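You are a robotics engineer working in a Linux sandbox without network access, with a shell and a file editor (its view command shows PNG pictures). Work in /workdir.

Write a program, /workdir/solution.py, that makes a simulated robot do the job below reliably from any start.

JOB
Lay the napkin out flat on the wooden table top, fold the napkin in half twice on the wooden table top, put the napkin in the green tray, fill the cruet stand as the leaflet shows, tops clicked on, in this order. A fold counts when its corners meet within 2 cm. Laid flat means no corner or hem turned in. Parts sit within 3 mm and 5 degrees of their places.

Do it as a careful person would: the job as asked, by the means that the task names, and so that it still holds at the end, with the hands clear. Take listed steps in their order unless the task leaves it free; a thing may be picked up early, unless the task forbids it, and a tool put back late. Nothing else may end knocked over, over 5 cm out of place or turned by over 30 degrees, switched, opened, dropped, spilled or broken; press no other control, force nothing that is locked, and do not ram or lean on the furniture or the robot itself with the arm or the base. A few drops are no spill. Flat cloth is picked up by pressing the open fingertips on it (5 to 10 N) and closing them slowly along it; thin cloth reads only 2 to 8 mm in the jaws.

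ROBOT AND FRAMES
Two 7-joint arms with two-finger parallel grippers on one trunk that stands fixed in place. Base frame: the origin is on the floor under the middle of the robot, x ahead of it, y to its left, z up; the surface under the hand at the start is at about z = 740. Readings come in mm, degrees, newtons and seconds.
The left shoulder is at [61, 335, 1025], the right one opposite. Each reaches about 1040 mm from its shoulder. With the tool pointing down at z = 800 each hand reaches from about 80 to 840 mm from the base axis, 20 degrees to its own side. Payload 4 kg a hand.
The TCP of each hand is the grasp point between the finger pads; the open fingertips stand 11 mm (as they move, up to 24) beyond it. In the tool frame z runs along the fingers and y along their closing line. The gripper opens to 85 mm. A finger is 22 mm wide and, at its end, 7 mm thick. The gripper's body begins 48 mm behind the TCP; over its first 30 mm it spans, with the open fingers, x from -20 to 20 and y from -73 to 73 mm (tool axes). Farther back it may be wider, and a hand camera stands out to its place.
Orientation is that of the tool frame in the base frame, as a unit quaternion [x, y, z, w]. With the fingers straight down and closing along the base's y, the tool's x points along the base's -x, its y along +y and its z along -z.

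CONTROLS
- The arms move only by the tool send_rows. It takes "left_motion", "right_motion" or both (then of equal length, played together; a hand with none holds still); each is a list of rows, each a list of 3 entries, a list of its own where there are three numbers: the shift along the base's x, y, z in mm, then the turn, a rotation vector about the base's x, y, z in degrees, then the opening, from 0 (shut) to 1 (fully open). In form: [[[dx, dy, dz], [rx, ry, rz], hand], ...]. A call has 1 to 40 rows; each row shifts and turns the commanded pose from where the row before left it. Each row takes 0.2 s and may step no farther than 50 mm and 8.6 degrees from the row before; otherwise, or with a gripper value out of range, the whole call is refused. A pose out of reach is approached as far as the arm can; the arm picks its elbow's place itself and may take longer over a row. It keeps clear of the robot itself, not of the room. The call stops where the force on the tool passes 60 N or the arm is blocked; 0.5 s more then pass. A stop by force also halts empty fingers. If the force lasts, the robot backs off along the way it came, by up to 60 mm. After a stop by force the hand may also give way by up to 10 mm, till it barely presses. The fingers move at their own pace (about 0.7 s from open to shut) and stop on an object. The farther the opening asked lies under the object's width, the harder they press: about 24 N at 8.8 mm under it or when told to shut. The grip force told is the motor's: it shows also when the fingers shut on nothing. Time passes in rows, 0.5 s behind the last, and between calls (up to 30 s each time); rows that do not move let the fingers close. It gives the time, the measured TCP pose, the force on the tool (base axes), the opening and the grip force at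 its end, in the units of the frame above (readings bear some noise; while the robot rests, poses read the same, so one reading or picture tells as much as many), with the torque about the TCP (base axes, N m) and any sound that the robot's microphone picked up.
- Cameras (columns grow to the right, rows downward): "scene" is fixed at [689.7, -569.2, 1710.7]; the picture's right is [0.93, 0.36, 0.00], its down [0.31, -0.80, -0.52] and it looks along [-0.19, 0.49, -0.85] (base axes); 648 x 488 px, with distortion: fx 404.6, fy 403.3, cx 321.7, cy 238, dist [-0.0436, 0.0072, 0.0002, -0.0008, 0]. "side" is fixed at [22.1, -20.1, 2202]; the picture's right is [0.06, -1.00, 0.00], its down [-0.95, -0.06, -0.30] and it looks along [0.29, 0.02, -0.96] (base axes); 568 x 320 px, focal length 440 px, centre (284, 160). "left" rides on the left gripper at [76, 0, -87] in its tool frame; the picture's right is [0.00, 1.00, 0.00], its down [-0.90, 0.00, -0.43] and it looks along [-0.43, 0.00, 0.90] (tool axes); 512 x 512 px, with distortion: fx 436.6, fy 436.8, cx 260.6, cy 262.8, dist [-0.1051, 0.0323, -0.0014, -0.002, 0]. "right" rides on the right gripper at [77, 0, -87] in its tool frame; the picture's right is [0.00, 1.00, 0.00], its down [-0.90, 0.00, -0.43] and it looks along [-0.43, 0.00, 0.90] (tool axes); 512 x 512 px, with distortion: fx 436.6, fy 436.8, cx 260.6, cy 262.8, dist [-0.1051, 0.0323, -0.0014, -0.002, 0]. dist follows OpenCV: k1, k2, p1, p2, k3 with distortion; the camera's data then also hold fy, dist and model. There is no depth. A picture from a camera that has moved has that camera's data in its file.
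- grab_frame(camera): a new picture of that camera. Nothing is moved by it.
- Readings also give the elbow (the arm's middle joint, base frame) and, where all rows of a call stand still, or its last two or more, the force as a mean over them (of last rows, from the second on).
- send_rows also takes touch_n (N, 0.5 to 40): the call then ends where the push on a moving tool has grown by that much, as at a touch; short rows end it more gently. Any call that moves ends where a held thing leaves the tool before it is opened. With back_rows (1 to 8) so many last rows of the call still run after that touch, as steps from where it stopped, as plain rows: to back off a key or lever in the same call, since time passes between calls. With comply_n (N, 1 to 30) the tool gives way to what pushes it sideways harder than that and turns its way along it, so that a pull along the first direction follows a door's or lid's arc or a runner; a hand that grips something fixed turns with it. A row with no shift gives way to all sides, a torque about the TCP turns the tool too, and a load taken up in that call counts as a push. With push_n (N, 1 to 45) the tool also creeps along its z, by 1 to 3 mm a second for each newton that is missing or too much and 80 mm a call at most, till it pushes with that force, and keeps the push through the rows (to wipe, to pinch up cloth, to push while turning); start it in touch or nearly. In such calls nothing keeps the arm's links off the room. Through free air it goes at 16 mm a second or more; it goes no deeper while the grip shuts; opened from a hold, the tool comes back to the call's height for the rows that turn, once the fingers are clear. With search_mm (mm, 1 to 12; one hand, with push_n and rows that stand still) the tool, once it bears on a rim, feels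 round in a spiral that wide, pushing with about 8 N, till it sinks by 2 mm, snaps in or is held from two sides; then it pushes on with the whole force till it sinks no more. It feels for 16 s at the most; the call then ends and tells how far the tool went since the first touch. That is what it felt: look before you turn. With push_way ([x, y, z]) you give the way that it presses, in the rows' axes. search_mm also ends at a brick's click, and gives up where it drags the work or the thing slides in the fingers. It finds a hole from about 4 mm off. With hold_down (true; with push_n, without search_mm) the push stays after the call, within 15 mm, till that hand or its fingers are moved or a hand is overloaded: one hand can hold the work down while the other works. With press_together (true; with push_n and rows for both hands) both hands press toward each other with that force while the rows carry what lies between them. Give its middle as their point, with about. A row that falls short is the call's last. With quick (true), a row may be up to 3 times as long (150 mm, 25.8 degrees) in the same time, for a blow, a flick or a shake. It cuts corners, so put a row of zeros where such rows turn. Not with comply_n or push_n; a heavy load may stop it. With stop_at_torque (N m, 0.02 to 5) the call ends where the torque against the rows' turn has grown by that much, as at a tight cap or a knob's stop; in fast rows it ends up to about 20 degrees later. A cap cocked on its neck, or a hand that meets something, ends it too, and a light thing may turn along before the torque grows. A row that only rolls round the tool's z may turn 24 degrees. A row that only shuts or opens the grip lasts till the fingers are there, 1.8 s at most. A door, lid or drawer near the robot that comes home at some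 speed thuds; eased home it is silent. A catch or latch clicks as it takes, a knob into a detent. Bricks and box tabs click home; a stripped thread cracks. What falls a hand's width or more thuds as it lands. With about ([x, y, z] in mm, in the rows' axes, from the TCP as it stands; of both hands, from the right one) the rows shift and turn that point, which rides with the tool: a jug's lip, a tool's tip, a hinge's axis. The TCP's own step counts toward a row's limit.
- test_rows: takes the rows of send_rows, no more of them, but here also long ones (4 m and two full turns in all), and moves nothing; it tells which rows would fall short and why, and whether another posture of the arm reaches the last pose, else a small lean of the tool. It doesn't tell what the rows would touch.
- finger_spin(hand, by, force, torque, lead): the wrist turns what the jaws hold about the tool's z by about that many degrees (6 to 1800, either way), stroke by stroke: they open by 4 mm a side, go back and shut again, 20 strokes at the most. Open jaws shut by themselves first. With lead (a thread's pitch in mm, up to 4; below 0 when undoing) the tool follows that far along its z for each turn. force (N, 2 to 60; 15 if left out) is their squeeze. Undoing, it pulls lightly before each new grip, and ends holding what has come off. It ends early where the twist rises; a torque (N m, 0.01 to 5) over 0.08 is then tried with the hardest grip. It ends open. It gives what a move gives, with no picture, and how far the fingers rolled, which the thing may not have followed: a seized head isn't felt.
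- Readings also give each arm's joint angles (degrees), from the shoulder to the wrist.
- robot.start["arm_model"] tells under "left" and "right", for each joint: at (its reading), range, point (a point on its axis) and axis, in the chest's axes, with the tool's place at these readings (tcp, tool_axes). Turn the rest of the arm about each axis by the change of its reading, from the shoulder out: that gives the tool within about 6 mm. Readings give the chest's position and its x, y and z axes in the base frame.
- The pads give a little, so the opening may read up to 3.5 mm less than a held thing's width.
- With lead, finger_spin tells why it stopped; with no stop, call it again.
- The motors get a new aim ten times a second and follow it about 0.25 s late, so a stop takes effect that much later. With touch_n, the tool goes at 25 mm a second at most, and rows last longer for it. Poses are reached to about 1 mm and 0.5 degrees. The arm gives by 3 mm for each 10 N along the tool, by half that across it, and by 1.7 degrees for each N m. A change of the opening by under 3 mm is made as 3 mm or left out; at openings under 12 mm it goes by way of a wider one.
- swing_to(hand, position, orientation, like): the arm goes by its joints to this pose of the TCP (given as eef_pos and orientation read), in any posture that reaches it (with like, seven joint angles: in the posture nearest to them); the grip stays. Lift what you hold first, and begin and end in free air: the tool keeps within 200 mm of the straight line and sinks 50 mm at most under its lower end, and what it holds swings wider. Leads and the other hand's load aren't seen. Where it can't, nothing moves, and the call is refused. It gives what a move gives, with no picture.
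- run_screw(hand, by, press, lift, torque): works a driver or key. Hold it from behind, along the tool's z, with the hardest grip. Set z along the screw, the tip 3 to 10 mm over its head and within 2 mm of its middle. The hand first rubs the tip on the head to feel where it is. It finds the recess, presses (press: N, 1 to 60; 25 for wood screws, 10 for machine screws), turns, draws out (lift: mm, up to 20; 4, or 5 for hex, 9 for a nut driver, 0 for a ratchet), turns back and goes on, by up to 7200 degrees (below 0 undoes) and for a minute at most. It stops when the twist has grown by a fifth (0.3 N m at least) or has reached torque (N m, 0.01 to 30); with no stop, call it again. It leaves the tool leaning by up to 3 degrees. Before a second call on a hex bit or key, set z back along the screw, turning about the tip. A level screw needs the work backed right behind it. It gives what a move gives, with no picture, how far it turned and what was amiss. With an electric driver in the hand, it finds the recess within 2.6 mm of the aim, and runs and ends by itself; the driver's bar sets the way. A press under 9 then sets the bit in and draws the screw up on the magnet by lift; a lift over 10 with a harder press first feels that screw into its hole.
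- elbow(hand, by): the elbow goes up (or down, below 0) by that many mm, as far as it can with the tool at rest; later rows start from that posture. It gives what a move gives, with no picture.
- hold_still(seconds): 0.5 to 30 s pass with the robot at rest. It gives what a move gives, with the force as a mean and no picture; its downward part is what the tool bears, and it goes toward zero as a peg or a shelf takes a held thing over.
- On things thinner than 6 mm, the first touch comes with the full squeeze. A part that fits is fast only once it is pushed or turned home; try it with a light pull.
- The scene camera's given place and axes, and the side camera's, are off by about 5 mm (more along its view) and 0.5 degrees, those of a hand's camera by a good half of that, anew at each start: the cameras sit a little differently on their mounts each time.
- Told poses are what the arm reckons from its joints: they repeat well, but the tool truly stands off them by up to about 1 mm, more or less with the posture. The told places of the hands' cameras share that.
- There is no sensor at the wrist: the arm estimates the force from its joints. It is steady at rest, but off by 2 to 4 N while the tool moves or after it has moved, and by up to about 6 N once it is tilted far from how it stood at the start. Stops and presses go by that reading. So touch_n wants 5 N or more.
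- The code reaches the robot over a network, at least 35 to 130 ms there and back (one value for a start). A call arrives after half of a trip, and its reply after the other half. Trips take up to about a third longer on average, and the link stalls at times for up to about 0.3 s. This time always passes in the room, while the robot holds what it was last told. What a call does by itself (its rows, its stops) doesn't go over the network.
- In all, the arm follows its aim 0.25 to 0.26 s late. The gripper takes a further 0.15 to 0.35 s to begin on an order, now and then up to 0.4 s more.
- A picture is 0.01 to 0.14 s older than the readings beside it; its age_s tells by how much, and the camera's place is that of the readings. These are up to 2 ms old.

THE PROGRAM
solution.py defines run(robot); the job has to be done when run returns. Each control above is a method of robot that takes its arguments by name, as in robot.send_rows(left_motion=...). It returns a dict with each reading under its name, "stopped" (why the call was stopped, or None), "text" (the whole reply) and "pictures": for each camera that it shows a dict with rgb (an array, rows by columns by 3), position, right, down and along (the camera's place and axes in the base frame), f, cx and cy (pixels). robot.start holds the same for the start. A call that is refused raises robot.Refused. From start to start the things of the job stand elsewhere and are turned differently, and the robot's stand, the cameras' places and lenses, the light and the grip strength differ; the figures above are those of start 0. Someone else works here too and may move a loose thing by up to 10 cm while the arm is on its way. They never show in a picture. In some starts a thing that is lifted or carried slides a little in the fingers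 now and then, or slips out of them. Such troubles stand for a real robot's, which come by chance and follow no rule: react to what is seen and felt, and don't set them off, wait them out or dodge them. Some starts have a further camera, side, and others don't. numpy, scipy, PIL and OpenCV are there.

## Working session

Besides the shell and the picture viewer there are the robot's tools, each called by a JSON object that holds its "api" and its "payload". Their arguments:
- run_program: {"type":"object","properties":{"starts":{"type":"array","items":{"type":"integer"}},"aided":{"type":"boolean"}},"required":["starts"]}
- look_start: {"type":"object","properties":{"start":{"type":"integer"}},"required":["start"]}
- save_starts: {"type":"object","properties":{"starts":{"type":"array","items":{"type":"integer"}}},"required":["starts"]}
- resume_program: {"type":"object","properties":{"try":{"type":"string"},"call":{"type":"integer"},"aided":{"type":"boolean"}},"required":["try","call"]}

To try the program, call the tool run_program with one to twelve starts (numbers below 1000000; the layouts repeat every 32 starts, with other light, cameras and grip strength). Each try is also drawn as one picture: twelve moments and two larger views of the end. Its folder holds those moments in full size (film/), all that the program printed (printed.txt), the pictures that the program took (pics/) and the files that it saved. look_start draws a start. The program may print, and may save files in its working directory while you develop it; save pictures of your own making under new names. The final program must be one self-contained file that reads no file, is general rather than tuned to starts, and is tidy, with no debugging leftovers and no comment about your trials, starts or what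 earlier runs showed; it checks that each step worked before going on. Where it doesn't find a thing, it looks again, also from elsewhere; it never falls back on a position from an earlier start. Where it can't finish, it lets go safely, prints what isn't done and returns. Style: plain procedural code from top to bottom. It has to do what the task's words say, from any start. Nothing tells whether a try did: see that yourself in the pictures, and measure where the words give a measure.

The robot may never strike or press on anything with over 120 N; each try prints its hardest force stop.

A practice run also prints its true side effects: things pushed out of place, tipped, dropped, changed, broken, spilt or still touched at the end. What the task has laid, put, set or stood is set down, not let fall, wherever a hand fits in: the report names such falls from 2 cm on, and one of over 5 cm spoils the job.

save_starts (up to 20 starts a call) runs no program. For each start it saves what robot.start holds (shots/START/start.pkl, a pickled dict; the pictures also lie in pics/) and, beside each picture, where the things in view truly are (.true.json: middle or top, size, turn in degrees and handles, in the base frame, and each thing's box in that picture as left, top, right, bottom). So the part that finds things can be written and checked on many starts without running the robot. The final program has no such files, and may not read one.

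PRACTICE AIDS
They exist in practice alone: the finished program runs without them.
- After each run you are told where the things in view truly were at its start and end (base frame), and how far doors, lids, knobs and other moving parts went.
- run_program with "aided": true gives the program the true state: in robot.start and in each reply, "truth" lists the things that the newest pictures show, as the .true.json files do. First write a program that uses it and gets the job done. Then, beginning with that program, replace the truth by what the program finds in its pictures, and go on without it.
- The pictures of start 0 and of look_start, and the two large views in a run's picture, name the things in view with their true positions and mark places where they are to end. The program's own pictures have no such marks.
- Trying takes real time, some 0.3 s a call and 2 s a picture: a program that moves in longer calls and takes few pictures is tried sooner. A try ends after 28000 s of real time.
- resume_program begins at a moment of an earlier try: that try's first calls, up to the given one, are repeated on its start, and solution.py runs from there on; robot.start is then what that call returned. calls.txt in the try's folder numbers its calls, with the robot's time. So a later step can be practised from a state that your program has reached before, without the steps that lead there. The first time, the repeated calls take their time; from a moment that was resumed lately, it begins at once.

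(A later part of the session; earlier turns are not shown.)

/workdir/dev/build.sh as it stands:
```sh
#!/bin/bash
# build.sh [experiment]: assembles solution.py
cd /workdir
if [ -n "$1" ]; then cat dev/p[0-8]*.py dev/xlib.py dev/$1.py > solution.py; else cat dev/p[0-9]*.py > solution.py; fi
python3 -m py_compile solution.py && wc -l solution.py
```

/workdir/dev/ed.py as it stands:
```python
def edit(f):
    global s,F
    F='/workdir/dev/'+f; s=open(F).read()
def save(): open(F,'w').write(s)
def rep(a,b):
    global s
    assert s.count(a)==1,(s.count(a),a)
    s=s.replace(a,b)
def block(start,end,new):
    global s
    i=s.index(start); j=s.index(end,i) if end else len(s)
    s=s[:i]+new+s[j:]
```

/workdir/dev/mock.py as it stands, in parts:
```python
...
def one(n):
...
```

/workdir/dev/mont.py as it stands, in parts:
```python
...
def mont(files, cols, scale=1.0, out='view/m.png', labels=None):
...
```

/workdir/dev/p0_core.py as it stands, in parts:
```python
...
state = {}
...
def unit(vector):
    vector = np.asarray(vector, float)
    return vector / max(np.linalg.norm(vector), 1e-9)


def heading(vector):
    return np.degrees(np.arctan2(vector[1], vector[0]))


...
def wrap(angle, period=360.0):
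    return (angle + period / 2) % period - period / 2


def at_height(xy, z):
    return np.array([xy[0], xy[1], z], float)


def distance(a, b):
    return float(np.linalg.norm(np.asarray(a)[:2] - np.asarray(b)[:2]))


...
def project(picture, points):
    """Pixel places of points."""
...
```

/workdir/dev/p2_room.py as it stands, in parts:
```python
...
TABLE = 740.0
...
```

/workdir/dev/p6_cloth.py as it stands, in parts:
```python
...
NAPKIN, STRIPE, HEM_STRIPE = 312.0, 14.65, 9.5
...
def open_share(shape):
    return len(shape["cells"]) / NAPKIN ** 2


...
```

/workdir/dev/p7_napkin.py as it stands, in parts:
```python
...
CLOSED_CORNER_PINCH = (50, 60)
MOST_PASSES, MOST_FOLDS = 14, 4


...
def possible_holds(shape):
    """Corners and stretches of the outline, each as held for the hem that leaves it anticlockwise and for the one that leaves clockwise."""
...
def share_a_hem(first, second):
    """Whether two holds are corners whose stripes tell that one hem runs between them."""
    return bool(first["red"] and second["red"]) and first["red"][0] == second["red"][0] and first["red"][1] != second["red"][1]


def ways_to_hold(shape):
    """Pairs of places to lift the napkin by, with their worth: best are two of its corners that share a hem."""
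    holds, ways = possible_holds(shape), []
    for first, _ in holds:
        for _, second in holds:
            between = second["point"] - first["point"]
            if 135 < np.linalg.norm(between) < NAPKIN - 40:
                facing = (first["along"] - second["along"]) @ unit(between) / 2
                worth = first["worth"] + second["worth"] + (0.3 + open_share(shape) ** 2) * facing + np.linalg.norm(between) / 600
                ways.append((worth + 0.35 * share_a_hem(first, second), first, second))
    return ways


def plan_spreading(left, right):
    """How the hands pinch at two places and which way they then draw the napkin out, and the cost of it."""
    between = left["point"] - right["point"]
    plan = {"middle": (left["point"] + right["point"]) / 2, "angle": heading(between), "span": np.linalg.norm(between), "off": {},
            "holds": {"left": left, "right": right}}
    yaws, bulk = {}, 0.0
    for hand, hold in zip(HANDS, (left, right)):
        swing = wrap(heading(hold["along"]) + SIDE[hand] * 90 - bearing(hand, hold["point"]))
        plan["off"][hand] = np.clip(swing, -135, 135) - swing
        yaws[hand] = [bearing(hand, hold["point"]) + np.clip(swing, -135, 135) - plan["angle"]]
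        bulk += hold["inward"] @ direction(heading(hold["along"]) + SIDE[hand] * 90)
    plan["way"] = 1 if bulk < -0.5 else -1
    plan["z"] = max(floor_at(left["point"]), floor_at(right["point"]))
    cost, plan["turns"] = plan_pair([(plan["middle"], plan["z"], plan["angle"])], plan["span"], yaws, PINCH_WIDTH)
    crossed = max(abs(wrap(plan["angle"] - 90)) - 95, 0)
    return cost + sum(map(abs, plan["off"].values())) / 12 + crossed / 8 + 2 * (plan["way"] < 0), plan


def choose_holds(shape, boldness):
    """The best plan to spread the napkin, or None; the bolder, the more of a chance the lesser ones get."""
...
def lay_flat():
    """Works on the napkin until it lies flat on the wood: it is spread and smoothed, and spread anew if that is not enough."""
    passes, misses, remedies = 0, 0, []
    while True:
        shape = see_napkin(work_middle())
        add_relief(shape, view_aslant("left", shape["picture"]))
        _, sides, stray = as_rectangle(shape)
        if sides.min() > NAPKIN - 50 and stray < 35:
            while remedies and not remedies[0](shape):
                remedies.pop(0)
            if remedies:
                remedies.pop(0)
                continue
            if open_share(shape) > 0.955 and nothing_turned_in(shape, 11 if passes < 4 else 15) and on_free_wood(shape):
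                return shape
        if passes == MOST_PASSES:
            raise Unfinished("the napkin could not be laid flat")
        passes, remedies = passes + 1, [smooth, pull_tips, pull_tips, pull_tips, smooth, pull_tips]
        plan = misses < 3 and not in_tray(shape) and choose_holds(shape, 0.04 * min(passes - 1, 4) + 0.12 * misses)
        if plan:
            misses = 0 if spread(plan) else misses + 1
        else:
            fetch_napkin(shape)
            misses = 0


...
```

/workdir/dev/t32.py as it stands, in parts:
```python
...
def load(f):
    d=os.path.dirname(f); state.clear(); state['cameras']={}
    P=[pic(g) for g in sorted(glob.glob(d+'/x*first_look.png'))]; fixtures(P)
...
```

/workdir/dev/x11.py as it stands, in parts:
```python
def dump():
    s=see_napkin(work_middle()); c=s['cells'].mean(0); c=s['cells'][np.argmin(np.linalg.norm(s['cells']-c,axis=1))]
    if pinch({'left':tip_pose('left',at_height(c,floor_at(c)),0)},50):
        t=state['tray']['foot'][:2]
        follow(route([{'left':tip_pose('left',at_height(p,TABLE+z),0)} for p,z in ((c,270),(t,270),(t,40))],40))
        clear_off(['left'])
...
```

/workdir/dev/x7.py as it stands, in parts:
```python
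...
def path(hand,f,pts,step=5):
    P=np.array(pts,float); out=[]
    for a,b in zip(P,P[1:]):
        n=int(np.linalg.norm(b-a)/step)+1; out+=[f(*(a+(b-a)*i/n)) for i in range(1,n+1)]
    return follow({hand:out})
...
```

```bash
cd /workdir && cat > /tmp/slim.py <<'EOF'
import pickle,sys; sys.path.insert(0,'/workdir/dev'); from v import *
R=pickle.load(open('/tmp/messy.pkl','rb'))
for r in R:
    p=r['shape']['picture']; r['shape']['picture']={k:v for k,v in p.items() if not isinstance(v,np.ndarray) or v.size<50 or k in('rgb','redness')}
    r['shape']['picture']={k:v for k,v in r['shape']['picture'].items() if not isinstance(v,dict) and not isinstance(k,tuple)}
    r['area']=len(r['shape']['cells']); r['shape']['cells']=r['shape']['cells'].astype(np.float32)
pickle.dump(R,open('/tmp/messy2.pkl','wb')); print([k for k in R[0]['shape']['picture']])
for r in R:
    line=r['shape']['outline']; a,b=[p[:2] for p in r['P']]; u=unit(b-a); n=np.array([-u[1],u[0]])
    side=(r['shape']['cells']-a)@n; small=min((side>15).mean(),(side<-15).mean())
    D=[np.linalg.norm(r['C'][:,:2]-p[:2],axis=1) for p in r['P']]; ids=[int(np.argmin(np.abs(d-40))) if np.abs(d-40).min()<16 else None for d in D]
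    r['true']='adj' if None not in ids and (ids[0]-ids[1])%2 else 'diag' if None not in ids else 'one' if ids!=[None,None] else 'none'
    r['small']=small
    H=[min((h for pair in r['holds'] for h in pair),key=lambda h:distance(h['point'],p)) for p in r['P']]
    r['off']=[abs(wrap(heading(h['along'])-heading(u),180)) for h in H]; r['w']=[h['worth'] for h in H]; r['span']=distance(a,b)
for t in ('adj','one','diag','none'):
    print('==',t)
    for r in sorted([r for r in R if r['true']==t],key=lambda r:r['after']): print(f"{r['run'][-12:-9]}_{r['run'][-3:]} n{r['n']} k{r['k']} {r['before']:.2f}->{r['after']:.2f} {r['kind']} sp{r['span']:.0f} beyond{r['small']:.2f} off{r['off'][0]:.0f},{r['off'][1]:.0f} w{r['w'][0]:.2f},{r['w'][1]:.2f} j{r['jaw']}")
EOF
python3 /tmp/slim.py; rm /tmp/messy.pkl; ls -la /tmp/messy2.pkl
```

```text
['position', 'right', 'down', 'along', 'f', 'cx', 'cy', 'fy', 'dist', 'model', 'age_s', 'hand', 'tcp', 'axes', 'opening', 'rgb', 'truth', 'file']
== adj
084_637 n015 k3 0.30->0.26 CC sp185 beyond0.01 off25,47 w0.60,0.18 j(2.5, 2.5)
081_533 n030 k3 0.35->0.36 CC sp198 beyond0.06 off38,11 w0.55,0.94 j(3.3, 2.2)
081_533 n033 k4 0.36->0.42 Ca sp243 beyond0.21 off35,23 w0.63,0.41 j(4.1, 1.9)
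084_637 n010 k1 0.29->0.43 Ca sp140 beyond0.34 off52,41 w1.05,0.37 j(1.9, 1.9)
084_637 n018 k4 0.26->0.47 CC sp140 beyond0.03 off81,13 w0.23,0.63 j(3.7, 11.2)
084_634 n011 k1 0.28->0.56 CC sp141 beyond0.16 off45,73 w1.05,0.95 j(2.0, 2.0)
084_633 n030 k3 0.63->0.62 CC sp269 beyond0.18 off26,35 w0.43,0.74 j(2.4, 2.0)
081_513 n010 k1 0.30->0.66 CC sp157 beyond0.16 off25,51 w0.62,1.05 j(3.1, 2.0)
081_523 n031 k2 0.40->0.66 CC sp249 beyond0.17 off23,20 w1.04,0.60 j(2.4, 2.0)
081_535 n042 k4 0.59->0.66 CC sp228 beyond0.02 off17,2 w0.92,0.10 j(2.0, 2.0)
083_577 n010 k1 0.30->0.66 CC sp157 beyond0.16 off25,51 w0.37,1.05 j(3.6, 2.2)
081_513 n012 k2 0.66->0.72 CC sp232 beyond0.01 off0,4 w0.76,1.05 j(1.7, 2.0)
084_633 n035 k5 0.65->0.72 aC sp160 beyond0.03 off10,4 w0.58,0.36 j(1.5, 2.0)
083_581 n011 k2 0.75->0.73 CC sp227 beyond0.00 off6,2 w0.74,0.75 j(2.7, 1.5)
084_637 n024 k7 0.60->0.74 CC sp150 beyond0.04 off12,8 w0.14,0.86 j(1.6, 1.9)
081_521 n010 k1 0.38->0.76 CC sp189 beyond0.16 off30,36 w0.84,1.05 j(1.8, 2.1)
081_521 n012 k2 0.76->0.79 CC sp174 beyond0.00 off0,1 w0.97,1.05 j(2.8, 2.1)
083_588 n010 k1 0.33->0.79 CC sp150 beyond0.12 off46,23 w0.91,0.57 j(2.0, 2.0)
081_529 n035 k5 0.74->0.81 aC sp199 beyond0.00 off2,0 w0.57,1.01 j(2.0, 2.0)
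084_634 n023 k5 0.76->0.81 CC sp176 beyond0.02 off7,0 w0.86,0.88 j(1.6, 2.0)
084_636 n010 k1 0.33->0.81 CC sp163 beyond0.21 off59,37 w0.35,1.05 j(2.3, 2.0)
083_581 n017 k5 0.79->0.83 CC sp205 beyond0.00 off2,2 w1.05,0.75 j(2.4, 2.1)
083_588 n012 k2 0.79->0.85 CC sp217 beyond0.01 off1,41 w1.03,0.42 j(2.0, 2.0)
083_584 n009 k1 0.29->0.86 CC sp141 beyond0.19 off46,34 w0.97,1.05 j(1.9, 1.9)
083_593 n010 k1 0.34->0.86 CC sp160 beyond0.22 off42,45 w0.46,1.05 j(1.5, 2.0)
084_615 n034 k4 0.31->0.86 CC sp169 beyond0.00 off1,4 w0.98,0.92 j(2.2, 2.5)
081_529 n010 k1 0.34->0.87 CC sp161 beyond0.22 off44,45 w0.40,1.05 j(2.0, 2.0)
084_634 n013 k2 0.56->0.87 CC sp229 beyond0.02 off9,4 w0.67,1.05 j(2.0, 2.0)
083_578 n010 k1 0.35->0.88 Ca sp157 beyond0.12 off24,53 w0.57,0.33 j(2.1, 2.1)
081_518 n034 k4 0.72->0.89 CC sp239 beyond0.01 off3,4 w1.05,1.05 j(2.0, 2.0)
083_589 n010 k1 0.35->0.89 CC sp158 beyond0.19 off29,42 w0.62,1.05 j(2.4, 1.9)
083_585 n010 k1 0.38->0.90 CC sp189 beyond0.16 off31,36 w0.43,1.05 j(1.5, 2.0)
083_595 n009 k1 0.34->0.90 CC sp161 beyond0.13 off43,27 w0.60,1.05 j(2.0, 2.0)
084_633 n011 k1 0.37->0.90 CC sp177 beyond0.19 off35,43 w0.88,1.05 j(2.0, 8.3)
083_577 n012 k2 0.66->0.91 CC sp175 beyond0.01 off2,3 w1.00,1.05 j(2.5, 1.4)
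084_631 n015 k1 0.44->0.91 Ca sp196 beyond0.12 off25,29 w0.54,0.43 j(2.1, 2.1)
081_525 n019 k2 0.71->0.92 CC sp204 beyond0.01 off11,2 w0.68,1.05 j(1.6, 1.9)
084_639 n011 k1 0.37->0.92 CC sp174 beyond0.21 off42,43 w0.49,1.05 j(2.0, 2.0)
081_515 n012 k1 0.35->0.93 CC sp184 beyond0.12 off49,28 w0.82,1.05 j(1.9, 1.9)
081_521 n014 k3 0.79->0.93 CC sp233 beyond0.00 off0,3 w1.05,1.05 j(1.8, 2.1)
083_582 n010 k1 0.35->0.93 CC sp172 beyond0.15 off43,26 w0.96,1.05 j(2.2, 2.2)
083_587 n010 k1 0.37->0.93 CC sp188 beyond0.19 off44,36 w0.69,0.58 j(2.0, 2.3)
084_624 n015 k1 0.46->0.93 CC sp221 beyond0.09 off14,26 w1.05,1.05 j(2.0, 2.0)
084_628 n010 k1 0.37->0.93 CC sp169 beyond0.18 off45,27 w1.03,1.05 j(2.0, 2.0)
081_518 n011 k1 0.35->0.94 CC sp172 beyond0.15 off42,26 w0.98,1.05 j(2.0, 2.0)
081_520 n009 k1 0.29->0.94 CC sp141 beyond0.19 off46,33 w0.99,1.05 j(1.9, 1.9)
084_618 n012 k1 0.37->0.94 CC sp179 beyond0.19 off51,48 w0.95,1.05 j(2.1, 2.1)
081_512 n012 k1 0.39->0.95 CC sp201 beyond0.15 off30,35 w1.05,1.05 j(2.0, 2.0)
081_523 n010 k1 0.37->0.95 CC sp185 beyond0.19 off44,35 w0.75,1.05 j(2.0, 2.0)
081_523 n033 k3 0.66->0.95 CC sp218 beyond0.05 off26,14 w0.28,1.05 j(2.0, 2.0)
081_527 n011 k2 0.78->0.95 CC sp238 beyond0.02 off3,5 w0.56,1.05 j(1.8, 2.1)
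081_533 n009 k1 0.34->0.95 CC sp159 beyond0.19 off52,35 w0.99,1.05 j(1.9, 1.9)
083_598 n014 k2 0.79->0.95 CC sp220 beyond0.02 off3,10 w1.05,1.05 j(2.1, 2.1)
084_629 n010 k1 0.34->0.95 CC sp160 beyond0.19 off53,35 w1.00,1.05 j(2.0, 2.0)
084_636 n012 k2 0.81->0.96 CC sp223 beyond0.00 off1,1 w1.05,1.05 j(2.0, 2.0)
== one
084_615 n032 k3 0.26->0.31 Ca sp142 beyond0.23 off42,44 w0.68,0.47 j(1.4, 2.2)
081_527 n037 k5 0.76->0.32 CC sp178 beyond0.00 off7,3 w1.05,0.75 j(2.1, 0.0)
084_637 n020 k5 0.47->0.50 Ca sp158 beyond0.12 off49,30 w0.30,0.58 j(3.1, 1.9)
081_529 n030 k3 0.42->0.56 Ca sp230 beyond0.12 off25,20 w1.05,0.57 j(2.0, 2.4)
084_637 n022 k6 0.50->0.60 aa sp185 beyond0.13 off67,27 w0.59,0.58 j(1.9, 1.9)
084_637 n028 k9 0.58->0.61 aa sp222 beyond0.17 off65,35 w0.28,0.56 j(1.9, 1.9)
083_581 n013 k3 0.73->0.65 aC sp237 beyond0.11 off39,7 w0.60,0.94 j(2.1, 2.4)
084_633 n033 k4 0.62->0.65 aC sp255 beyond0.15 off66,21 w0.54,0.64 j(2.0, 2.0)
081_513 n014 k3 0.72->0.70 Ca sp163 beyond0.01 off16,1 w0.95,0.59 j(2.0, 2.0)
081_518 n032 k3 0.58->0.72 CC sp212 beyond0.09 off60,14 w0.43,1.05 j(2.4, 2.0)
084_638 n010 k1 0.33->0.72 CC sp147 beyond0.15 off50,35 w0.77,0.96 j(1.7, 2.0)
081_513 n028 k8 0.79->0.73 CC sp198 beyond0.00 off7,1 w0.85,0.76 j(2.0, 2.0)
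081_529 n033 k4 0.56->0.74 aa sp160 beyond0.00 off2,1 w0.58,0.55 j(1.5, 2.0)
083_581 n009 k1 0.37->0.75 Ca sp149 beyond0.09 off35,30 w1.01,0.55 j(2.1, 2.1)
081_527 n035 k4 0.62->0.76 CC sp178 beyond0.01 off3,5 w1.00,0.87 j(2.1, 2.1)
081_513 n030 k9 0.73->0.77 CC sp173 beyond0.00 off11,11 w1.00,0.64 j(2.0, 1.7)
081_527 n009 k1 0.37->0.78 CC sp171 beyond0.13 off44,28 w0.62,1.05 j(2.1, 2.1)
081_513 n018 k5 0.80->0.79 CC sp199 beyond0.00 off4,0 w0.69,1.05 j(2.0, 2.0)
081_513 n026 k7 0.73->0.79 CC sp177 beyond0.01 off5,2 w0.82,0.82 j(10.9, 2.0)
083_581 n015 k4 0.65->0.79 Ca sp186 beyond0.01 off0,11 w0.76,0.56 j(2.1, 2.1)
083_598 n012 k1 0.35->0.79 CC sp159 beyond0.15 off46,32 w0.63,1.05 j(2.3, 2.1)
081_513 n016 k4 0.70->0.80 CC sp196 beyond0.01 off7,11 w0.75,1.05 j(2.0, 2.0)
084_615 n013 k1 0.36->0.83 CC sp166 beyond0.32 off38,56 w0.19,1.05 j(2.2, 2.2)
081_525 n012 k1 0.35->0.86 CC sp156 beyond0.19 off27,41 w0.62,1.05 j(1.9, 1.9)
083_581 n019 k6 0.83->0.87 CC sp230 beyond0.00 off17,7 w0.54,0.45 j(3.3, 2.1)
081_515 n035 k2 0.41->0.88 CC sp175 beyond0.06 off8,11 w0.83,0.66 j(1.5, 2.2)
081_535 n015 k1 0.41->0.90 CC sp184 beyond0.24 off36,31 w0.54,0.83 j(2.0, 2.0)
084_638 n012 k2 0.72->0.91 CC sp238 beyond0.02 off8,9 w0.36,0.75 j(2.0, 2.0)
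== diag
084_637 n012 k2 0.43->0.30 aC sp194 beyond0.31 off42,17 w0.54,0.66 j(2.8, 1.9)
== none
081_533 n028 k2 0.20->0.35 CC sp141 beyond0.34 off12,57 w0.50,0.63 j(3.0, 3.0)
084_637 n031 k10 0.61->0.51 Ca sp188 beyond0.16 off54,45 w0.46,0.57 j(1.9, 1.9)
081_518 n030 k2 0.49->0.58 CC sp253 beyond0.14 off34,35 w0.25,0.93 j(2.4, 2.0)
084_637 n026 k8 0.74->0.58 aa sp157 beyond0.06 off50,30 w0.57,0.56 j(2.5, 2.5)
081_535 n040 k3 0.30->0.59 CC sp162 beyond0.06 off18,17 w-0.08,0.48 j(2.7, 2.3)
081_527 n032 k3 0.58->0.62 Ca sp253 beyond0.27 off36,54 w0.91,0.34 j(2.1, 2.1)
084_633 n028 k2 0.25->0.63 CC sp143 beyond0.29 off43,45 w0.61,0.97 j(2.0, 2.0)
081_513 n024 k6 0.81->0.73 aC sp162 beyond0.00 off2,6 w0.95,1.02 j(2.0, 2.4)
-rw-r--r-- 1 agent agent 135352574 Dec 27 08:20 /tmp/messy2.pkl
```

```bash
cd /workdir && cat > /tmp/e2.py <<'EOF'
exec(open('/workdir/dev/ed.py').read())
edit('p7_napkin.py')
block('def ways_to_hold(shape):','def plan_spreading','''def ways_to_hold(shape):
    """Pairs of places to lift the napkin by, with their worth: best are two corners that share a hem, then two places in line on one."""
    holds, share, ways = possible_holds(shape), open_share(shape), []
    for first, _ in holds:
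        for _, second in holds:
            between = second["point"] - first["point"]
            if 135 < np.linalg.norm(between) < NAPKIN - 40:
                askew = 1 - (first["along"] - second["along"]) @ unit(between) / 2
                weight = 0.3 + share ** 2 + np.clip(6 * (share - 0.38), 0, 1.3) * (min(first["worth"], second["worth"]) < 0.8)
                worth = first["worth"] + second["worth"] - weight * askew + np.linalg.norm(between) / 600
                ways.append((worth + 0.35 * share_a_hem(first, second), first, second))
    return ways


''')
save()
EOF
cp dev/p7_napkin.py /tmp/p7_before.py; python3 /tmp/e2.py; cat > dev/t48.py <<'EOF'
import pickle,sys; sys.path.insert(0,'/workdir/dev'); from v import *
R=pickle.load(open('/tmp/messy2.pkl','rb')); ims=[]
import re
old=open('/tmp/p7_before.py').read(); old=old[old.index('def ways_to_hold'):old.index('def plan_spreading')].replace('def ways_to_hold','def ways_old'); exec(old)
new=ways_to_hold
from mock2 import *
EOF
grep -n "def wrist_in_range" -A16 dev/p0_core.py; grep -n "^def bearing" -A4 dev/p0_core.py; cat dev/mont.py | head -20
```

```text
86:def wrist_in_range(hand, point, axes, slack=0.0):
87-    """The upper arm has to stay leaning out: upright, it lets the shoulder wind round to its end stop."""
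88-    reach, leaning = arm_shape(hand, point, axes)
89-    return ARM_REACH[0] - slack < reach < ARM_REACH[1] + slack and leaning > 10 - slack / 2
90-
91-
92-def comfortable(hand, point, axes):
93-    """Whether a pose lies well within the range of the arm and of its wrist's turn and bend."""
94-    wrist, leaning = point - TOOL_LENGTH * axes[:, 2] - SHOULDER[hand], direction(arm_shape(hand, point, axes)[1])
95-    forearm = unit(wrist - UPPER_ARM * at_height(unit(wrist[:2]) * leaning[1], leaning[0]))
96-    return (wrist_in_range(hand, point, axes) and abs(wrap(yaw_and_lean(axes)[0] - bearing(hand, point))) <= 135
97-            and forearm @ axes[:, 2] > direction(108)[0])
98-
99-
100-def eased(hand, point, axes):
101-    """The pose with the fingers leaning as much farther out or in as the arm's reach asks."""
102-    outward = direction(bearing(hand, point))
73:def bearing(hand, point):
74-    """The yaw at which the wrist is in the middle of its range."""
75-    return heading(np.asarray(point)[:2] - SHOULDER[hand][:2])
76-
77-
import sys, cv2, numpy as np
def mont(files, cols, scale=1.0, out='view/m.png', labels=None):
    ims=[]
    for i,f in enumerate(files):
        im=cv2.imread(f) if isinstance(f,str) else f.copy()
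        if im is None: im=np.zeros((100,100,3),np.uint8)
        if scale!=1: im=cv2.resize(im,None,fx=scale,fy=scale,interpolation=cv2.INTER_AREA if scale<1 else cv2.INTER_CUBIC)
        lab=labels[i] if labels else (f[-32:] if isinstance(f,str) else str(i))
        cv2.putText(im,str(lab),(3,14),0,0.45,(0,255,255),1)
        ims.append(im)
    h=max(i.shape[0] for i in ims); w=max(i.shape[1] for i in ims)
    rows=(len(ims)+cols-1)//cols
    M=np.zeros((rows*h,cols*w,3),np.uint8)
    for i,im in enumerate(ims):
        M[(i//cols)*h:(i//cols)*h+im.shape[0],(i%cols)*w:(i%cols)*w+im.shape[1]]=im
    cv2.imwrite(out,M)
if __name__=='__main__':
    mont(sys.argv[4:],int(sys.argv[2]),float(sys.argv[3]),sys.argv[1])
```

```bash
cd /workdir && sed -i '$d' dev/t48.py && cat >> dev/t48.py <<'EOF'
from multiprocessing import Pool
def one(i):
    r=R[i]; state.clear(); state.update(r['fix'],placed=[],random=np.random.default_rng(0)); s=r['shape']
    globals()['possible_holds']=lambda shape:r['holds']; out=[]
    for f in (ways_old,new):
        globals()['ways_to_hold']=f; p=choose_holds(s,0); out.append(p and [h for h in p['holds'].values()])
    if out[0] and out[1] and all(distance(a['point'],b['point'])<3 for a,b in zip(*out)): return None
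    p=s['picture']; c=project(p,at_height(s['cells'].mean(0),TABLE)); h=170; M=np.array([[1,0,h-c[0]],[0,1,h-c[1]]],float)
    im=cv2.warpAffine(p['rgb'][:,:,::-1].astype(np.uint8).copy(),M,(2*h,2*h)); px=lambda q:tuple(np.round(M@[*project(p,at_height(q,TABLE)),1]).astype(int).tolist())
    for hs,col,t in zip(out,((255,0,255),(255,255,0)),(4,2)):
        for k in hs or []: cv2.line(im,px(k['point']-22*k['along']),px(k['point']+22*k['along']),col,t)
    for j,q in enumerate(r['C']): cv2.putText(im,str(j),px(q),0,0.5,(255,0,0),2)
    return im,f"{r['run'][-12:-9]}_{r['run'][-3:]} n{r['n']} k{r['k']} {r['before']:.2f}>{r['after']:.2f}"
O=[o for o in Pool(2).map(one,[i for i,r in enumerate(R) if r['before']>0.38]) if o]; print(len(O))
mont([o[0] for o in O],5,0.8,'view/a.png',[o[1] for o in O])
EOF
time python3 dev/t48.py
```

```text
multiprocessing.pool.RemoteTraceback: 
"""
Traceback (most recent call last):
  File "/workdir/dev/t48.py", line 11, in one
    globals()['ways_to_hold']=f; p=choose_holds(s,0); out.append(p and [h for h in p['holds'].values()])
                                   ~~~~~~~~~~~~^^^^^
  File "<string>", line 1853, in choose_holds
  File "<string>", line 1821, in ways_to_hold
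  File "<string>", line 1778, in possible_holds
  File "<string>", line 1492, in true_corners
  File "<string>", line 1481, in corner_near
  File "<string>", line 373, in best_fit
  File "<string>", line 1481, in <lambda>
  File "<string>", line 1474, in corner_match
  File "<string>", line 1474, in <genexpr>
  File "<string>", line 1460, in about_corners
  File "<string>", line 364, in softened
  File "<string>", line 343, in cue
KeyError: 'light'
"""

The above exception was the direct cause of the following exception:

Traceback (most recent call last):
  File "/workdir/dev/t48.py", line 19, in <module>
    O=[o for o in Pool(2).map(one,[i for i,r in enumerate(R) if r['before']>0.38]) if o]; print(len(O))
                  ~~~~~~~~~~~^^^^^^^^^^^^^^^^^^^^^^^^^^^^^^^^^^^^^^^^^^^^^^^^^^^^^
KeyError: 'light'

real	0m0.706s
user	0m0.782s
sys	0m0.142s
```

View /workdir/view/a.png

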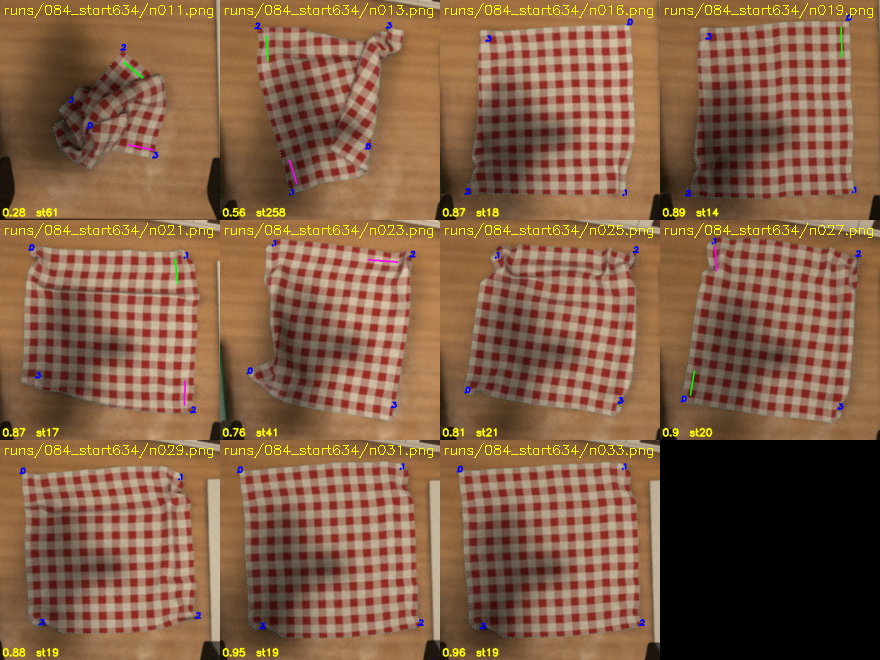

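```bash
cd /workdir && sed -i "s/globals()\['possible_holds'\]=/V.possible_holds=globals()['possible_holds']=/; s/globals()\['ways_to_hold'\]=f/V.ways_to_hold=f/; s/^import re$/import re, v as V/" dev/t48.py && time python3 dev/t48.py
```

```text
6
real	0m4.259s
user	0m7.300s
sys	0m0.124s
```

View /workdir/view/a.png

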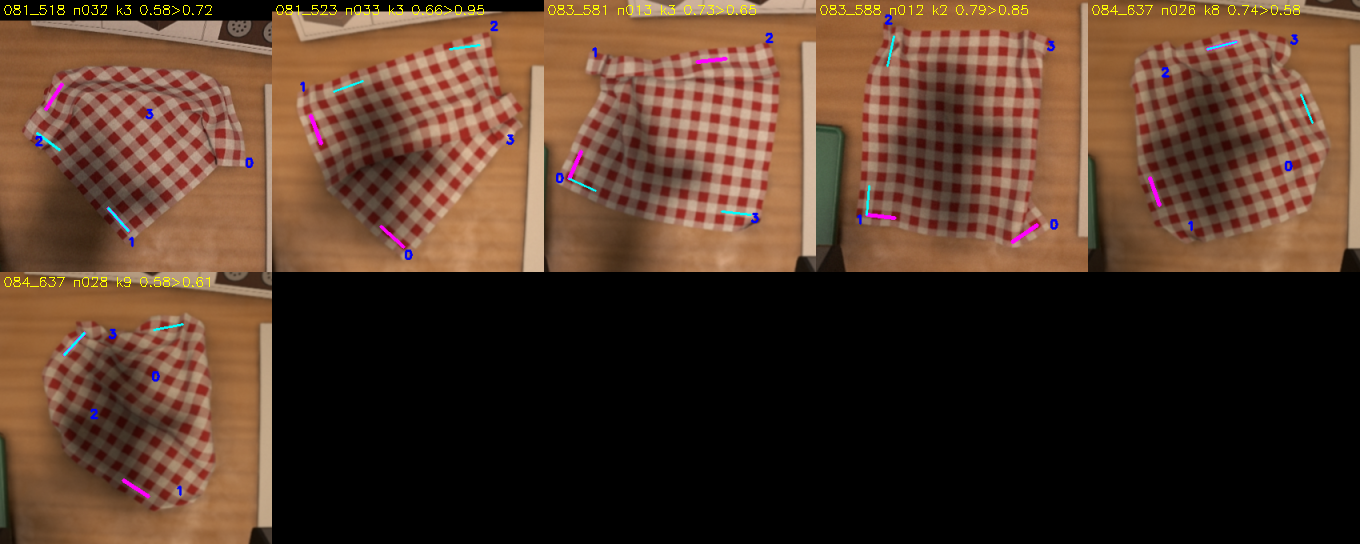

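```bash
cd /workdir && cat > /tmp/e3.py <<'EOF'
exec(open('/workdir/dev/ed.py').read())
edit('p7_napkin.py')
rep('MOST_PASSES, MOST_FOLDS = 14, 4\n','''# The napkin is given up after so many folds, or when the clock has passed so many seconds.
MOST_FOLDS, NAPKIN_TIME = 6, 1500
''')
rep('if passes == MOST_PASSES:','if state["reply"]["clock"] > NAPKIN_TIME:')
rep('0.04 * min(passes - 1, 4) + 0.12 * misses','0.04 * min(passes - 1, 4) * open_share(shape) ** 2 + 0.12 * misses')
save()
EOF
python3 /tmp/e3.py; cat dev/t45.py; python3 dev/t45.py 083 084; grep -h MEET runs/08[134]*/log.txt | cut -c1-150 | head -70
```

```text
import sys; sys.path.insert(0,'/workdir/dev')
from v import *
# strip after fold 1: true corner offsets; plan views of strip and folded napkin
ims=[]
for run in sys.argv[1:]:
    state.clear(); state.update(cameras={},placed=[]); P=[pic(f) for f in files(run,'first_look')]
    for f in files(run,'fold_first'):
        p=pic(f); T=thing(p,'napkin')
        if not T: continue
        C=np.array(T[0]['own_corners']); o=np.argsort(C[:,0]); near,far=C[o[:2]],C[o[2:]]
        n=int(f.split('/x')[-1][:3]); g=files(run,'')[n]; q=pic(g); D=np.array(thing(q,'napkin')[0]['own_corners'])
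        print(run,'near',o[:2],(near[1]-near[0]).tolist(),near[:,2]-740,'far',o[2:],(far[1]-far[0]).tolist(),far[:,2]-740,'| after',(D[o]-D[o[0]]).astype(int).tolist())
        for pp,mid,CC,h in ((p,C.mean(0)+[0,70,0],C,190),(q,D.mean(0)+[60,60,0],D,110)):
            s=np.linspace(-h,h,380); G=np.stack(np.meshgrid(mid[0]-s,mid[1]-s,[741.],indexing='ij'),-1)[:,:,0]
            im=cv2.remap(pp['rgb'][:,:,::-1].copy(),project(pp,G).astype(np.float32),None,cv2.INTER_CUBIC)
            for i,c in enumerate(CC):
                u=(int((mid[1]-c[1]+h)*190/h),int((mid[0]-c[0]+h)*190/h)); cv2.circle(im,u,2,(255,0,0),-1); cv2.putText(im,str(i),u,0,0.4,(255,255,0),1)
            cv2.putText(im,run[-3:],(4,372),0,0.6,(0,255,255),2); ims.append(im)
while len(ims)%4: ims.append(ims[0]*0)
cv2.imwrite('/workdir/view/a.png',np.vstack([np.hstack(ims[i:i+4]) for i in range(0,min(len(ims),12),4)]))
  MEET est15 0.27 gap 17 st12 (1, 1) [[249, -93, 2], [253, -87, 1], [259, -103, 7], [256, -101, 2]]
  MEET est12 0.26 gap 11 st6 (1, 1) [[387, 125, 7], [387, 123, 6], [393, 132, 8], [393, 128, 7]]
  MEET est14 0.26 gap 13 st5 (1, 1) [[299, -88, 1], [307, -86, 1], [305, -99, 8], [304, -94, 3]]
  MEET est8 0.25 gap 11 st4 (1, 1) [[315, 2, 1], [317, 5, 1], [310, -4, 5], [309, 3, 2]]
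  MEET est10 0.26 gap 5 st6 (1, 1) [[481, 272, 6], [481, 269, 6], [478, 272, 10], [478, 268, 7]]
  MEET est11 0.26 gaps 1,9 st7 (1, 1) [[309, 12, 2], [309, 13, 1], [310, 3, 1], [383, 139, 15]]
  MEET estinf 0.27 gaps 1,26 st14 (1, 1) [[497, 272, 10], [498, 273, 6], [475, 286, 8], [349, 342, 16]]
  MEET est20 0.26 gap 16 st6 (0, 1) [[281, -24, 1], [289, -34, 6], [275, -26, 3], [283, -26, 2]]
  MEET est17 0.25 gap 16 st11 (0, 1) [[361, 223, 6], [368, 229, 11], [358, 217, 8], [362, 225, 8]]
  MEET est16 0.26 gap 16 st7 (1, 0) [[319, -97, 3], [331, -102, 4], [330, -94, 2], [334, -103, 6]]
  MEET est10 0.26 gap 12 st9 (1, 1) [[261, -136, 2], [260, -137, 1], [269, -145, 5], [264, -139, 2]]
  MEET est13 0.25 gap 12 st10 (1, 1) [[378, 59, 14], [380, 59, 14], [384, 69, 13], [380, 64, 14]]
  MEET est10 0.26 gap 16 st10 (1, 1) [[332, -33, 1], [337, -33, 1], [325, -43, 8], [326, -41, 1]]
  MEET est10 0.25 gap 9 st7 (1, 1) [[503, 222, 7], [510, 220, 6], [507, 217, 12], [509, 215, 6]]
  MEET est3 0.25 gaps 4,9 st5 (1, 1) [[383, -129, 2], [388, -121, 1], [380, -127, 2], [502, 23, 6]]
  MEET est22 0.25 gaps 1,13 st16 (1, 1) [[546, 139, 7], [545, 140, 6], [533, 136, 9], [403, 262, 10]]
  MEET est9 0.26 gap 9 st8 (1, 1) [[271, -61, 1], [273, -62, 1], [268, -69, 2], [268, -68, 1]]
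  MEET est11 0.25 gap 7 st5 (1, 1) [[389, 186, 7], [394, 185, 6], [396, 186, 8], [395, 183, 7]]
  MEET est16 0.26 gap 16 st7 (0, 1) [[295, -114, 1], [295, -123, 5], [283, -113, 1], [298, -116, 1]]
  MEET est18 0.25 gap 15 st10 (0, 1) [[387, 149, 6], [399, 146, 9], [387, 137, 6], [390, 149, 6]]
  MEET est11 0.26 gap 10 st13 (1, 1) [[301, -86, 1], [308, -84, 1], [307, -94, 3], [307, -91, 2]]
  MEET est11 0.26 gap 8 st7 (1, 1) [[479, 201, 6], [481, 203, 6], [478, 209, 8], [479, 204, 7]]
  MEET est14 0.26 gap 13 st13 (0, 1) [[344, -47, 1], [339, -58, 4], [331, -49, 1], [343, -49, 2]]
  MEET est12 0.25 gap 13 st7 (0, 1) [[491, 186, 6], [498, 183, 9], [486, 178, 6], [492, 186, 7]]
  MEET est14 0.26 gap 14 st4 (0, 1) [[257, -37, 1], [266, -44, 6], [256, -34, 3], [259, -39, 2]]
  MEET est17 0.25 gap 16 st7 (0, 1) [[386, 185, 6], [390, 199, 11], [379, 187, 8], [387, 188, 8]]
  MEET est15 0.27 gap 14 st5 (1, 1) [[297, 12, 4], [303, 14, 1], [305, 0, 3], [302, 10, 3]]
  MEET est16 0.25 gap 11 st5 (1, 1) [[471, 264, 10], [475, 265, 6], [473, 275, 9], [471, 268, 10]]
  MEET est19 0.27 gap 21 st6 (0, 1) [[329, -3, 1], [334, -11, 7], [315, -2, 9], [332, -8, 8]]
  MEET est8 0.26 gap 18 st4 (1, 0) [[269, -23, 1], [286, -28, 2], [283, -31, 1], [283, -33, 6]]
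  MEET est23 0.25 gap 21 st13 (1, 0) [[357, 208, 8], [370, 221, 8], [374, 219, 6], [369, 225, 11]]
  MEET est17 0.27 gap 17 st6 (1, 1) [[260, -141, 1], [257, -140, 1], [268, -153, 11], [256, -146, 2]]
  MEET est15 0.25 gap 12 st6 (1, 1) [[429, 95, 7], [430, 92, 6], [435, 103, 8], [431, 93, 8]]
  MEET est10 0.27 gap 13 st8 (1, 1) [[312, 19, 1], [311, 22, 1], [306, 14, 2], [304, 11, 1]]
  MEET est10 0.26 gap 9 st4 (1, 1) [[448, 284, 7], [449, 281, 6], [442, 287, 10], [448, 280, 8]]
  MEET est17 0.26 gap 20 st6 (1, 1) [[325, 15, 2], [328, 19, 1], [338, 9, 1], [344, 8, 1]]
  MEET est19 0.26 gap 16 st4 (1, 1) [[527, 282, 7], [526, 283, 6], [530, 297, 8], [531, 297, 7]]
  MEET estinf 0.26 gap 30 st5 (0, 1) [[384, -189, 1], [412, -200, 6], [391, -194, 2], [386, -192, 2]]
  MEET est15 0.26 gap 16 st11 (1, 1) [[284, -75, 1], [287, -75, 1], [278, -88, 1], [277, -86, 1]]
  MEET est10 0.25 gap 6 st5 (1, 1) [[400, 196, 7], [403, 194, 6], [404, 196, 9], [404, 192, 8]]
  MEET est9 0.26 gap 14 st8 (1, 1) [[336, -39, 1], [342, -38, 1], [329, -44, 2], [330, -40, 2]]
  MEET est13 0.26 gap 10 st5 (1, 1) [[499, 204, 6], [503, 206, 6], [494, 202, 8], [496, 199, 6]]
  MEET est9 0.26 gap 10 st3 (1, 1) [[284, -159, 1], [289, -158, 1], [281, -164, 3], [281, -161, 2]]
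  MEET est16 0.25 gap 7 st7 (1, 1) [[380, 76, 7], [382, 75, 6], [382, 80, 8], [380, 73, 8]]
  MEET est9 0.26 gap 10 st4 (1, 1) [[335, -24, 1], [340, -25, 1], [334, -33, 4], [332, -28, 2]]
  MEET est13 0.25 gap 5 st8 (1, 1) [[547, 235, 6], [550, 236, 6], [547, 239, 9], [548, 234, 7]]
  MEET est7 0.26 gap 9 st4 (1, 1) [[384, -131, 2], [384, -128, 1], [389, -136, 11], [386, -135, 2]]
  MEET est18 0.25 gap 12 st7 (1, 1) [[550, 151, 7], [555, 147, 6], [553, 159, 12], [553, 153, 7]]
  MEET est4 0.25 gap 10 st5 (1, 1) [[304, -17, 1], [307, -16, 1], [298, -18, 2], [297, -13, 2]]
  MEET est8 0.26 gap 22 st4 (1, 0) [[322, -9, 1], [342, -19, 1], [338, -16, 1], [333, -18, 3]]
  MEET est11 0.26 gap 19 st11 (1, 0) [[481, 245, 6], [493, 260, 6], [491, 257, 6], [489, 258, 9]]
  MEET est12 0.26 gap 14 st5 (0, 0) [[267, -60, 8], [263, -52, 9], [256, -52, 7], [261, -53, 5]]
  MEET est17 0.26 gap 17 st9 (0, 0) [[423, 199, 12], [417, 189, 14], [418, 183, 11], [421, 187, 10]]
  MEET est4 0.25 gap 9 st10 (1, 1) [[386, -209, 1], [390, -206, 1], [385, -213, 3], [384, -211, 2]]
  MEET est15 0.26 gap 13 st17 (1, 1) [[568, 53, 7], [570, 52, 6], [560, 61, 9], [561, 51, 8]]Traceback (most recent call last):
  File "/workdir/dev/t45.py", line 20, in <module>
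    cv2.imwrite('/workdir/view/a.png',np.vstack([np.hstack(ims[i:i+4]) for i in range(0,min(len(ims),12),4)]))
                                      ~~~~~~~~~^^^^^^^^^^^^^^^^^^^^^^^^^^^^^^^^^^^^^^^^^^^^^^^^^^^^^^^^^^^^^^
    return _nx.concatenate(arrs, 0, dtype=dtype, casting=casting)
           ~~~~~~~~~~~~~~~^^^^^^^^^^^^^^^^^^^^^^^^^^^^^^^^^^^^^^^
ValueError: need at least one array to concatenate
```

```bash
cd /workdir && dev/build.sh && cat dev/t40.py | head -40; python3 -m pyflakes solution.py 2>&1 | head; grep -n "MOST_PASSES" solution.py; head -30 solution.py
```

```text
2242 solution.py
import v
from t39 import *
import pickle
G=v.__dict__
class R:
    class Refused(Exception): pass
    def __init__(s):
        s.start=pickle.load(open('/workdir/shots/8/start.pkl','rb')); s.P={h:REST[h].copy() for h in HANDS}; s.A={h:tool_axes(0) for h in HANDS}; s.o={h:85. for h in HANDS}; s.t=0; s.shut=1.6
    def reply(s):
        r={'stopped':None,'text':'','clock':s.t}
        for h in HANDS:
            r.update({h+'_eef_pos':s.P[h].copy(),h+'_orientation':Rotation.from_matrix(s.A[h]).as_quat(),h+'_opening':max(s.o[h],s.shut),h+'_elbow':[0,0,2000]})
            m=s.start['arm_model'][h]; sense=-np.sign(np.dot(m['axis'][6],m['tool_axes'][2])); r[h+'_joint angles']=[0,10,0,80,0,80]+[sense*wrap(yaw_and_lean(s.A[h])[0]-bearing(h,s.P[h]))]
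        return r
    def test_rows(s,**k): return {'text':''}
    def elbow(s,**k): return s.reply()
    def send_rows(s,**k):
        for h in HANDS:
            for d,w,o in k.get(h+'_motion',[]):
                assert np.linalg.norm(d)<=50 and np.linalg.norm(w)<=8.6; s.P[h]=s.P[h]+d; s.A[h]=turn(w)@s.A[h]; s.o[h]=o*85
                if not wrist_in_range(h,s.P[h],s.A[h],8): print('   range',h,s.P[h].round(),arm_shape(h,s.P[h],s.A[h]))
        s.t+=0.2*len(next(iter(k.values())))+0.5
        if V: print(f'{s.t:.1f}',*(f"{h[0]}{(s.P[h]+s.A[h][:,2]*24).round()} y{yaw_and_lean(s.A[h])[0]:.0f} l{yaw_and_lean(s.A[h])[1].round()} o{s.o[h]:.0f}" for h in HANDS),f"gap {gap_between({h:(s.P[h],s.A[h]) for h in HANDS},s.o['right']):.0f}")
        return s.reply()
def setup():
    r=R(); state.update(robot=r,reply=r.reply(),grip={h:85. for h in HANDS},clicks=0,random=np.random.default_rng(0),placed=[]); return r
V=1
if __name__=='__main__':
  S=shapes('/workdir/runs/081_start520'); s=next(S); s=next(S); r=setup()
  print('smooth',smooth(s)); print('tips',pull_tips(s)); print(s['C'])
  print('spread'); spread(choose_holds(s,0)); print([free_run(np.array([450.,0]),direction(a)) for a in range(0,360,45)])
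  r.P['left']=np.array([650,90,770.]); r.A['left']=tool_axes(0); r.P['right']=np.array([450,-100,1000.]); r.A['right']=tool_axes(0); state['reply']=r.reply(); state['grip']['left']=0; r.shut=1.6
  print('flap'); print(take_loose_corners(0,0))
python3.13: No module named pyflakes
import cv2
import numpy as np
from scipy import ndimage, optimize
from scipy.spatial.transform import Rotation

# All lengths are in mm and all angles in degrees, in the base frame.
HANDS = ("left", "right")
SHOULDER = {"left": np.array([61.0, 335.0, 1025.0]), "right": np.array([61.0, -335.0, 1025.0])}
UP = np.array([0.0, 0.0, 1.0])
FULL_OPENING = 85.0
CAMERA_IN_TOOL = np.array([76.5, 0.0, -87.0])
CAMERA_PITCH = 25.4
UPPER_ARM, FOREARM, TOOL_LENGTH = 420.8, 314.3, 310.0
ARM_REACH = (258.0, 716.0)

# What the program knows: the robot, its last reply, the grips asked for and all that was seen.
state = {}


class Unfinished(Exception):
    """A step of the job could not be done."""


class Lost(Exception):
    """The hand missed a thing, or no longer has it."""


# ---------------------------------------------------------------- geometry

def unit(vector):
```

```bash
cd /workdir && cat > dev/lint.py <<'EOF'
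import ast,builtins,symtable,sys
src=open('/workdir/solution.py').read(); top=symtable.symtable(src,'s','exec')
defined={s.get_name() for s in top.get_symbols() if s.is_assigned() or s.is_imported() or s.is_namespace()}|set(dir(builtins)); used=set()
def walk(t):
    for s in t.get_symbols():
        if s.is_global() and s.is_referenced():
            used.add(s.get_name())
            if s.get_name() not in defined: print('undefined',s.get_name(),'in',t.get_name())
    for c in t.get_children(): walk(c)
walk(top); print('unused',sorted(defined-set(dir(builtins))-used)); print('longest line',max(map(len,src.splitlines())))
EOF
python3 dev/lint.py; grep -n "def xinit" -A22 dev/xlib.py | cut -c1-220; sed -n '/^def send/,/^def in_reach/p' dev/p0_core.py | head -90
```

```text
unused ['optimize', 'run']
longest line 149
56:def xinit(robot):
57-    state.update(robot=Spy(robot),reply=robot.start,cameras={},placed=[],clicks=0,random=np.random.default_rng(0),grip={h:(85.0 if robot.start[h+'_opening']>80 else 0.0 if robot.start[h+'_opening']<9 else robot.start[
58-    for n in('survey','set_aside','lay_ready','recover','mount','park_stand','fit_in','press_home','first_look'): trace(n)
59-    trace('locate',a_locate); trace('locate_stand',a_stand); trace('take',a_take); trace('sits_in_place',lambda r,n:log('  sits',n,r)); before('let_go',lambda:'held' in state and 'stand' in state and log('  depth',rou
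60-def guarded(f,*a):
61-    try: f(*a); log('DONE',f.__name__,f"t{state['reply']['clock']:.0f} real {time.time()-X['t0']:.0f}"); return True
62-    except Unfinished as e: log('UNFINISHED',f.__name__,e)
63-    except Exception: log('CRASH',traceback.format_exc()[-900:])
64-
65-def plan_png(shape,tag,marks=()):
66-    p=shape['picture']; o=np.arange(-200,200,1.0); mid=(shape['outline'].min(0)+shape['outline'].max(0))/2; P=np.stack(np.meshgrid(mid[0]-o,mid[1]-o,[741.],indexing='ij'),-1)[:,:,0]
67-    im=cv2.remap(p['rgb'][:,:,::-1].copy(),project(p,P).astype(np.float32),None,cv2.INTER_CUBIC); px=lambda q:(int(round(mid[1]-q[1]+200)),int(round(mid[0]-q[0]+200)))
68-    for q in shape['outline'][::5]: cv2.circle(im,px(q),0,(255,255,0),-1)
69-    for i,q in enumerate(shape['truth'].get('own_corners',[])): cv2.putText(im,str(i),px(q),0,0.45,(255,0,0),2); cv2.circle(im,px(q),2,(255,0,0),-1)
70-    for a,b,col in marks: cv2.line(im,px(a),px(b),col,2)
71-    cv2.putText(im,tag,(4,392),0,0.6,(0,255,255),2); cv2.imwrite(shape['file'],im)
72-def a_see(shape,*a):
73-    T=true_of('napkin'); t=shape['truth']=T[0] if T else {}; c,sides,stray=as_rectangle(shape); shape['file']='n'+X['file'][1:4]+'.png'; X['shape']=shape
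74-    C=np.array(t.get('own_corners',np.zeros((4,3)))); d=lambda i,j:round(distance(C[i],C[j])); D=sorted(d(i,j) for i in range(4) for j in range(i))
75-    shape['tag']=f"{t.get('lies_open')} "+(f"gap {D[-1]}" if D[-1]<60 else f"gaps {D[0]},{D[1]}" if D[1]<60 else '')+f" st{stray:.0f}"; plan_png(shape,shape['tag'])
76-    log('  SEE',shape['file'],shape['tag'],'sides',sides.round(),'z',C[:,2]-740,'top',t.get('top_z'),'mid',c.mean(0).round())
77-def a_pinch(r,poses,width,*a):
78-    log('  pinch',width,*(f"{h[0]} yaw {yaw_and_lean(p[1])[0]:.0f} lean {np.linalg.norm(yaw_and_lean(p[1])[1]):.0f} o{opening(h)}" for h,p in poses.items()))
def send(motions, **options):
    """Plays rows of any number; returns why they were stopped, or None."""
    for first in range(0, len(next(iter(motions.values()))), 40):
        part = {name: rows[first:first + 40] for name, rows in motions.items()}
        state["reply"] = state["robot"].send_rows(**part, **options)
        state["clicks"] += any(line.startswith("heard") and "snap" in line for line in state["reply"]["text"].splitlines())
        if state["reply"]["stopped"]:
            break
    return state["reply"]["stopped"]


def follow(paths, **options):
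    return send(rows_along(paths), **options)


def move(hand, point, axes=None, speed=45.0, **options):
    axes = orientation(hand) if axes is None else axes
    return follow(path_to({hand: (np.asarray(point, float), axes)}, speed), **options)


def shift(hands, step, speed=45.0, **options):
    return follow(path_to({hand: (position(hand) + step, orientation(hand)) for hand in hands}, speed), **options)


def stands_at(hand, point, axes):
    return np.linalg.norm(position(hand) - point) < 4 and np.linalg.norm(turn_between(orientation(hand), axes)) < 3


def raise_elbow(hand, droop=45.0):
    """Brings the elbow back up where it has sunk to one side."""
    highest = SHOULDER[hand][2] + UPPER_ARM * np.cos(np.radians(arm_shape(hand, position(hand), orientation(hand))[1]))
    if highest - reading(hand, "elbow")[2] > droop:
        state["reply"] = state["robot"].elbow(hand=hand, by=float(highest - reading(hand, "elbow")[2]))


def in_reach(paths):
```

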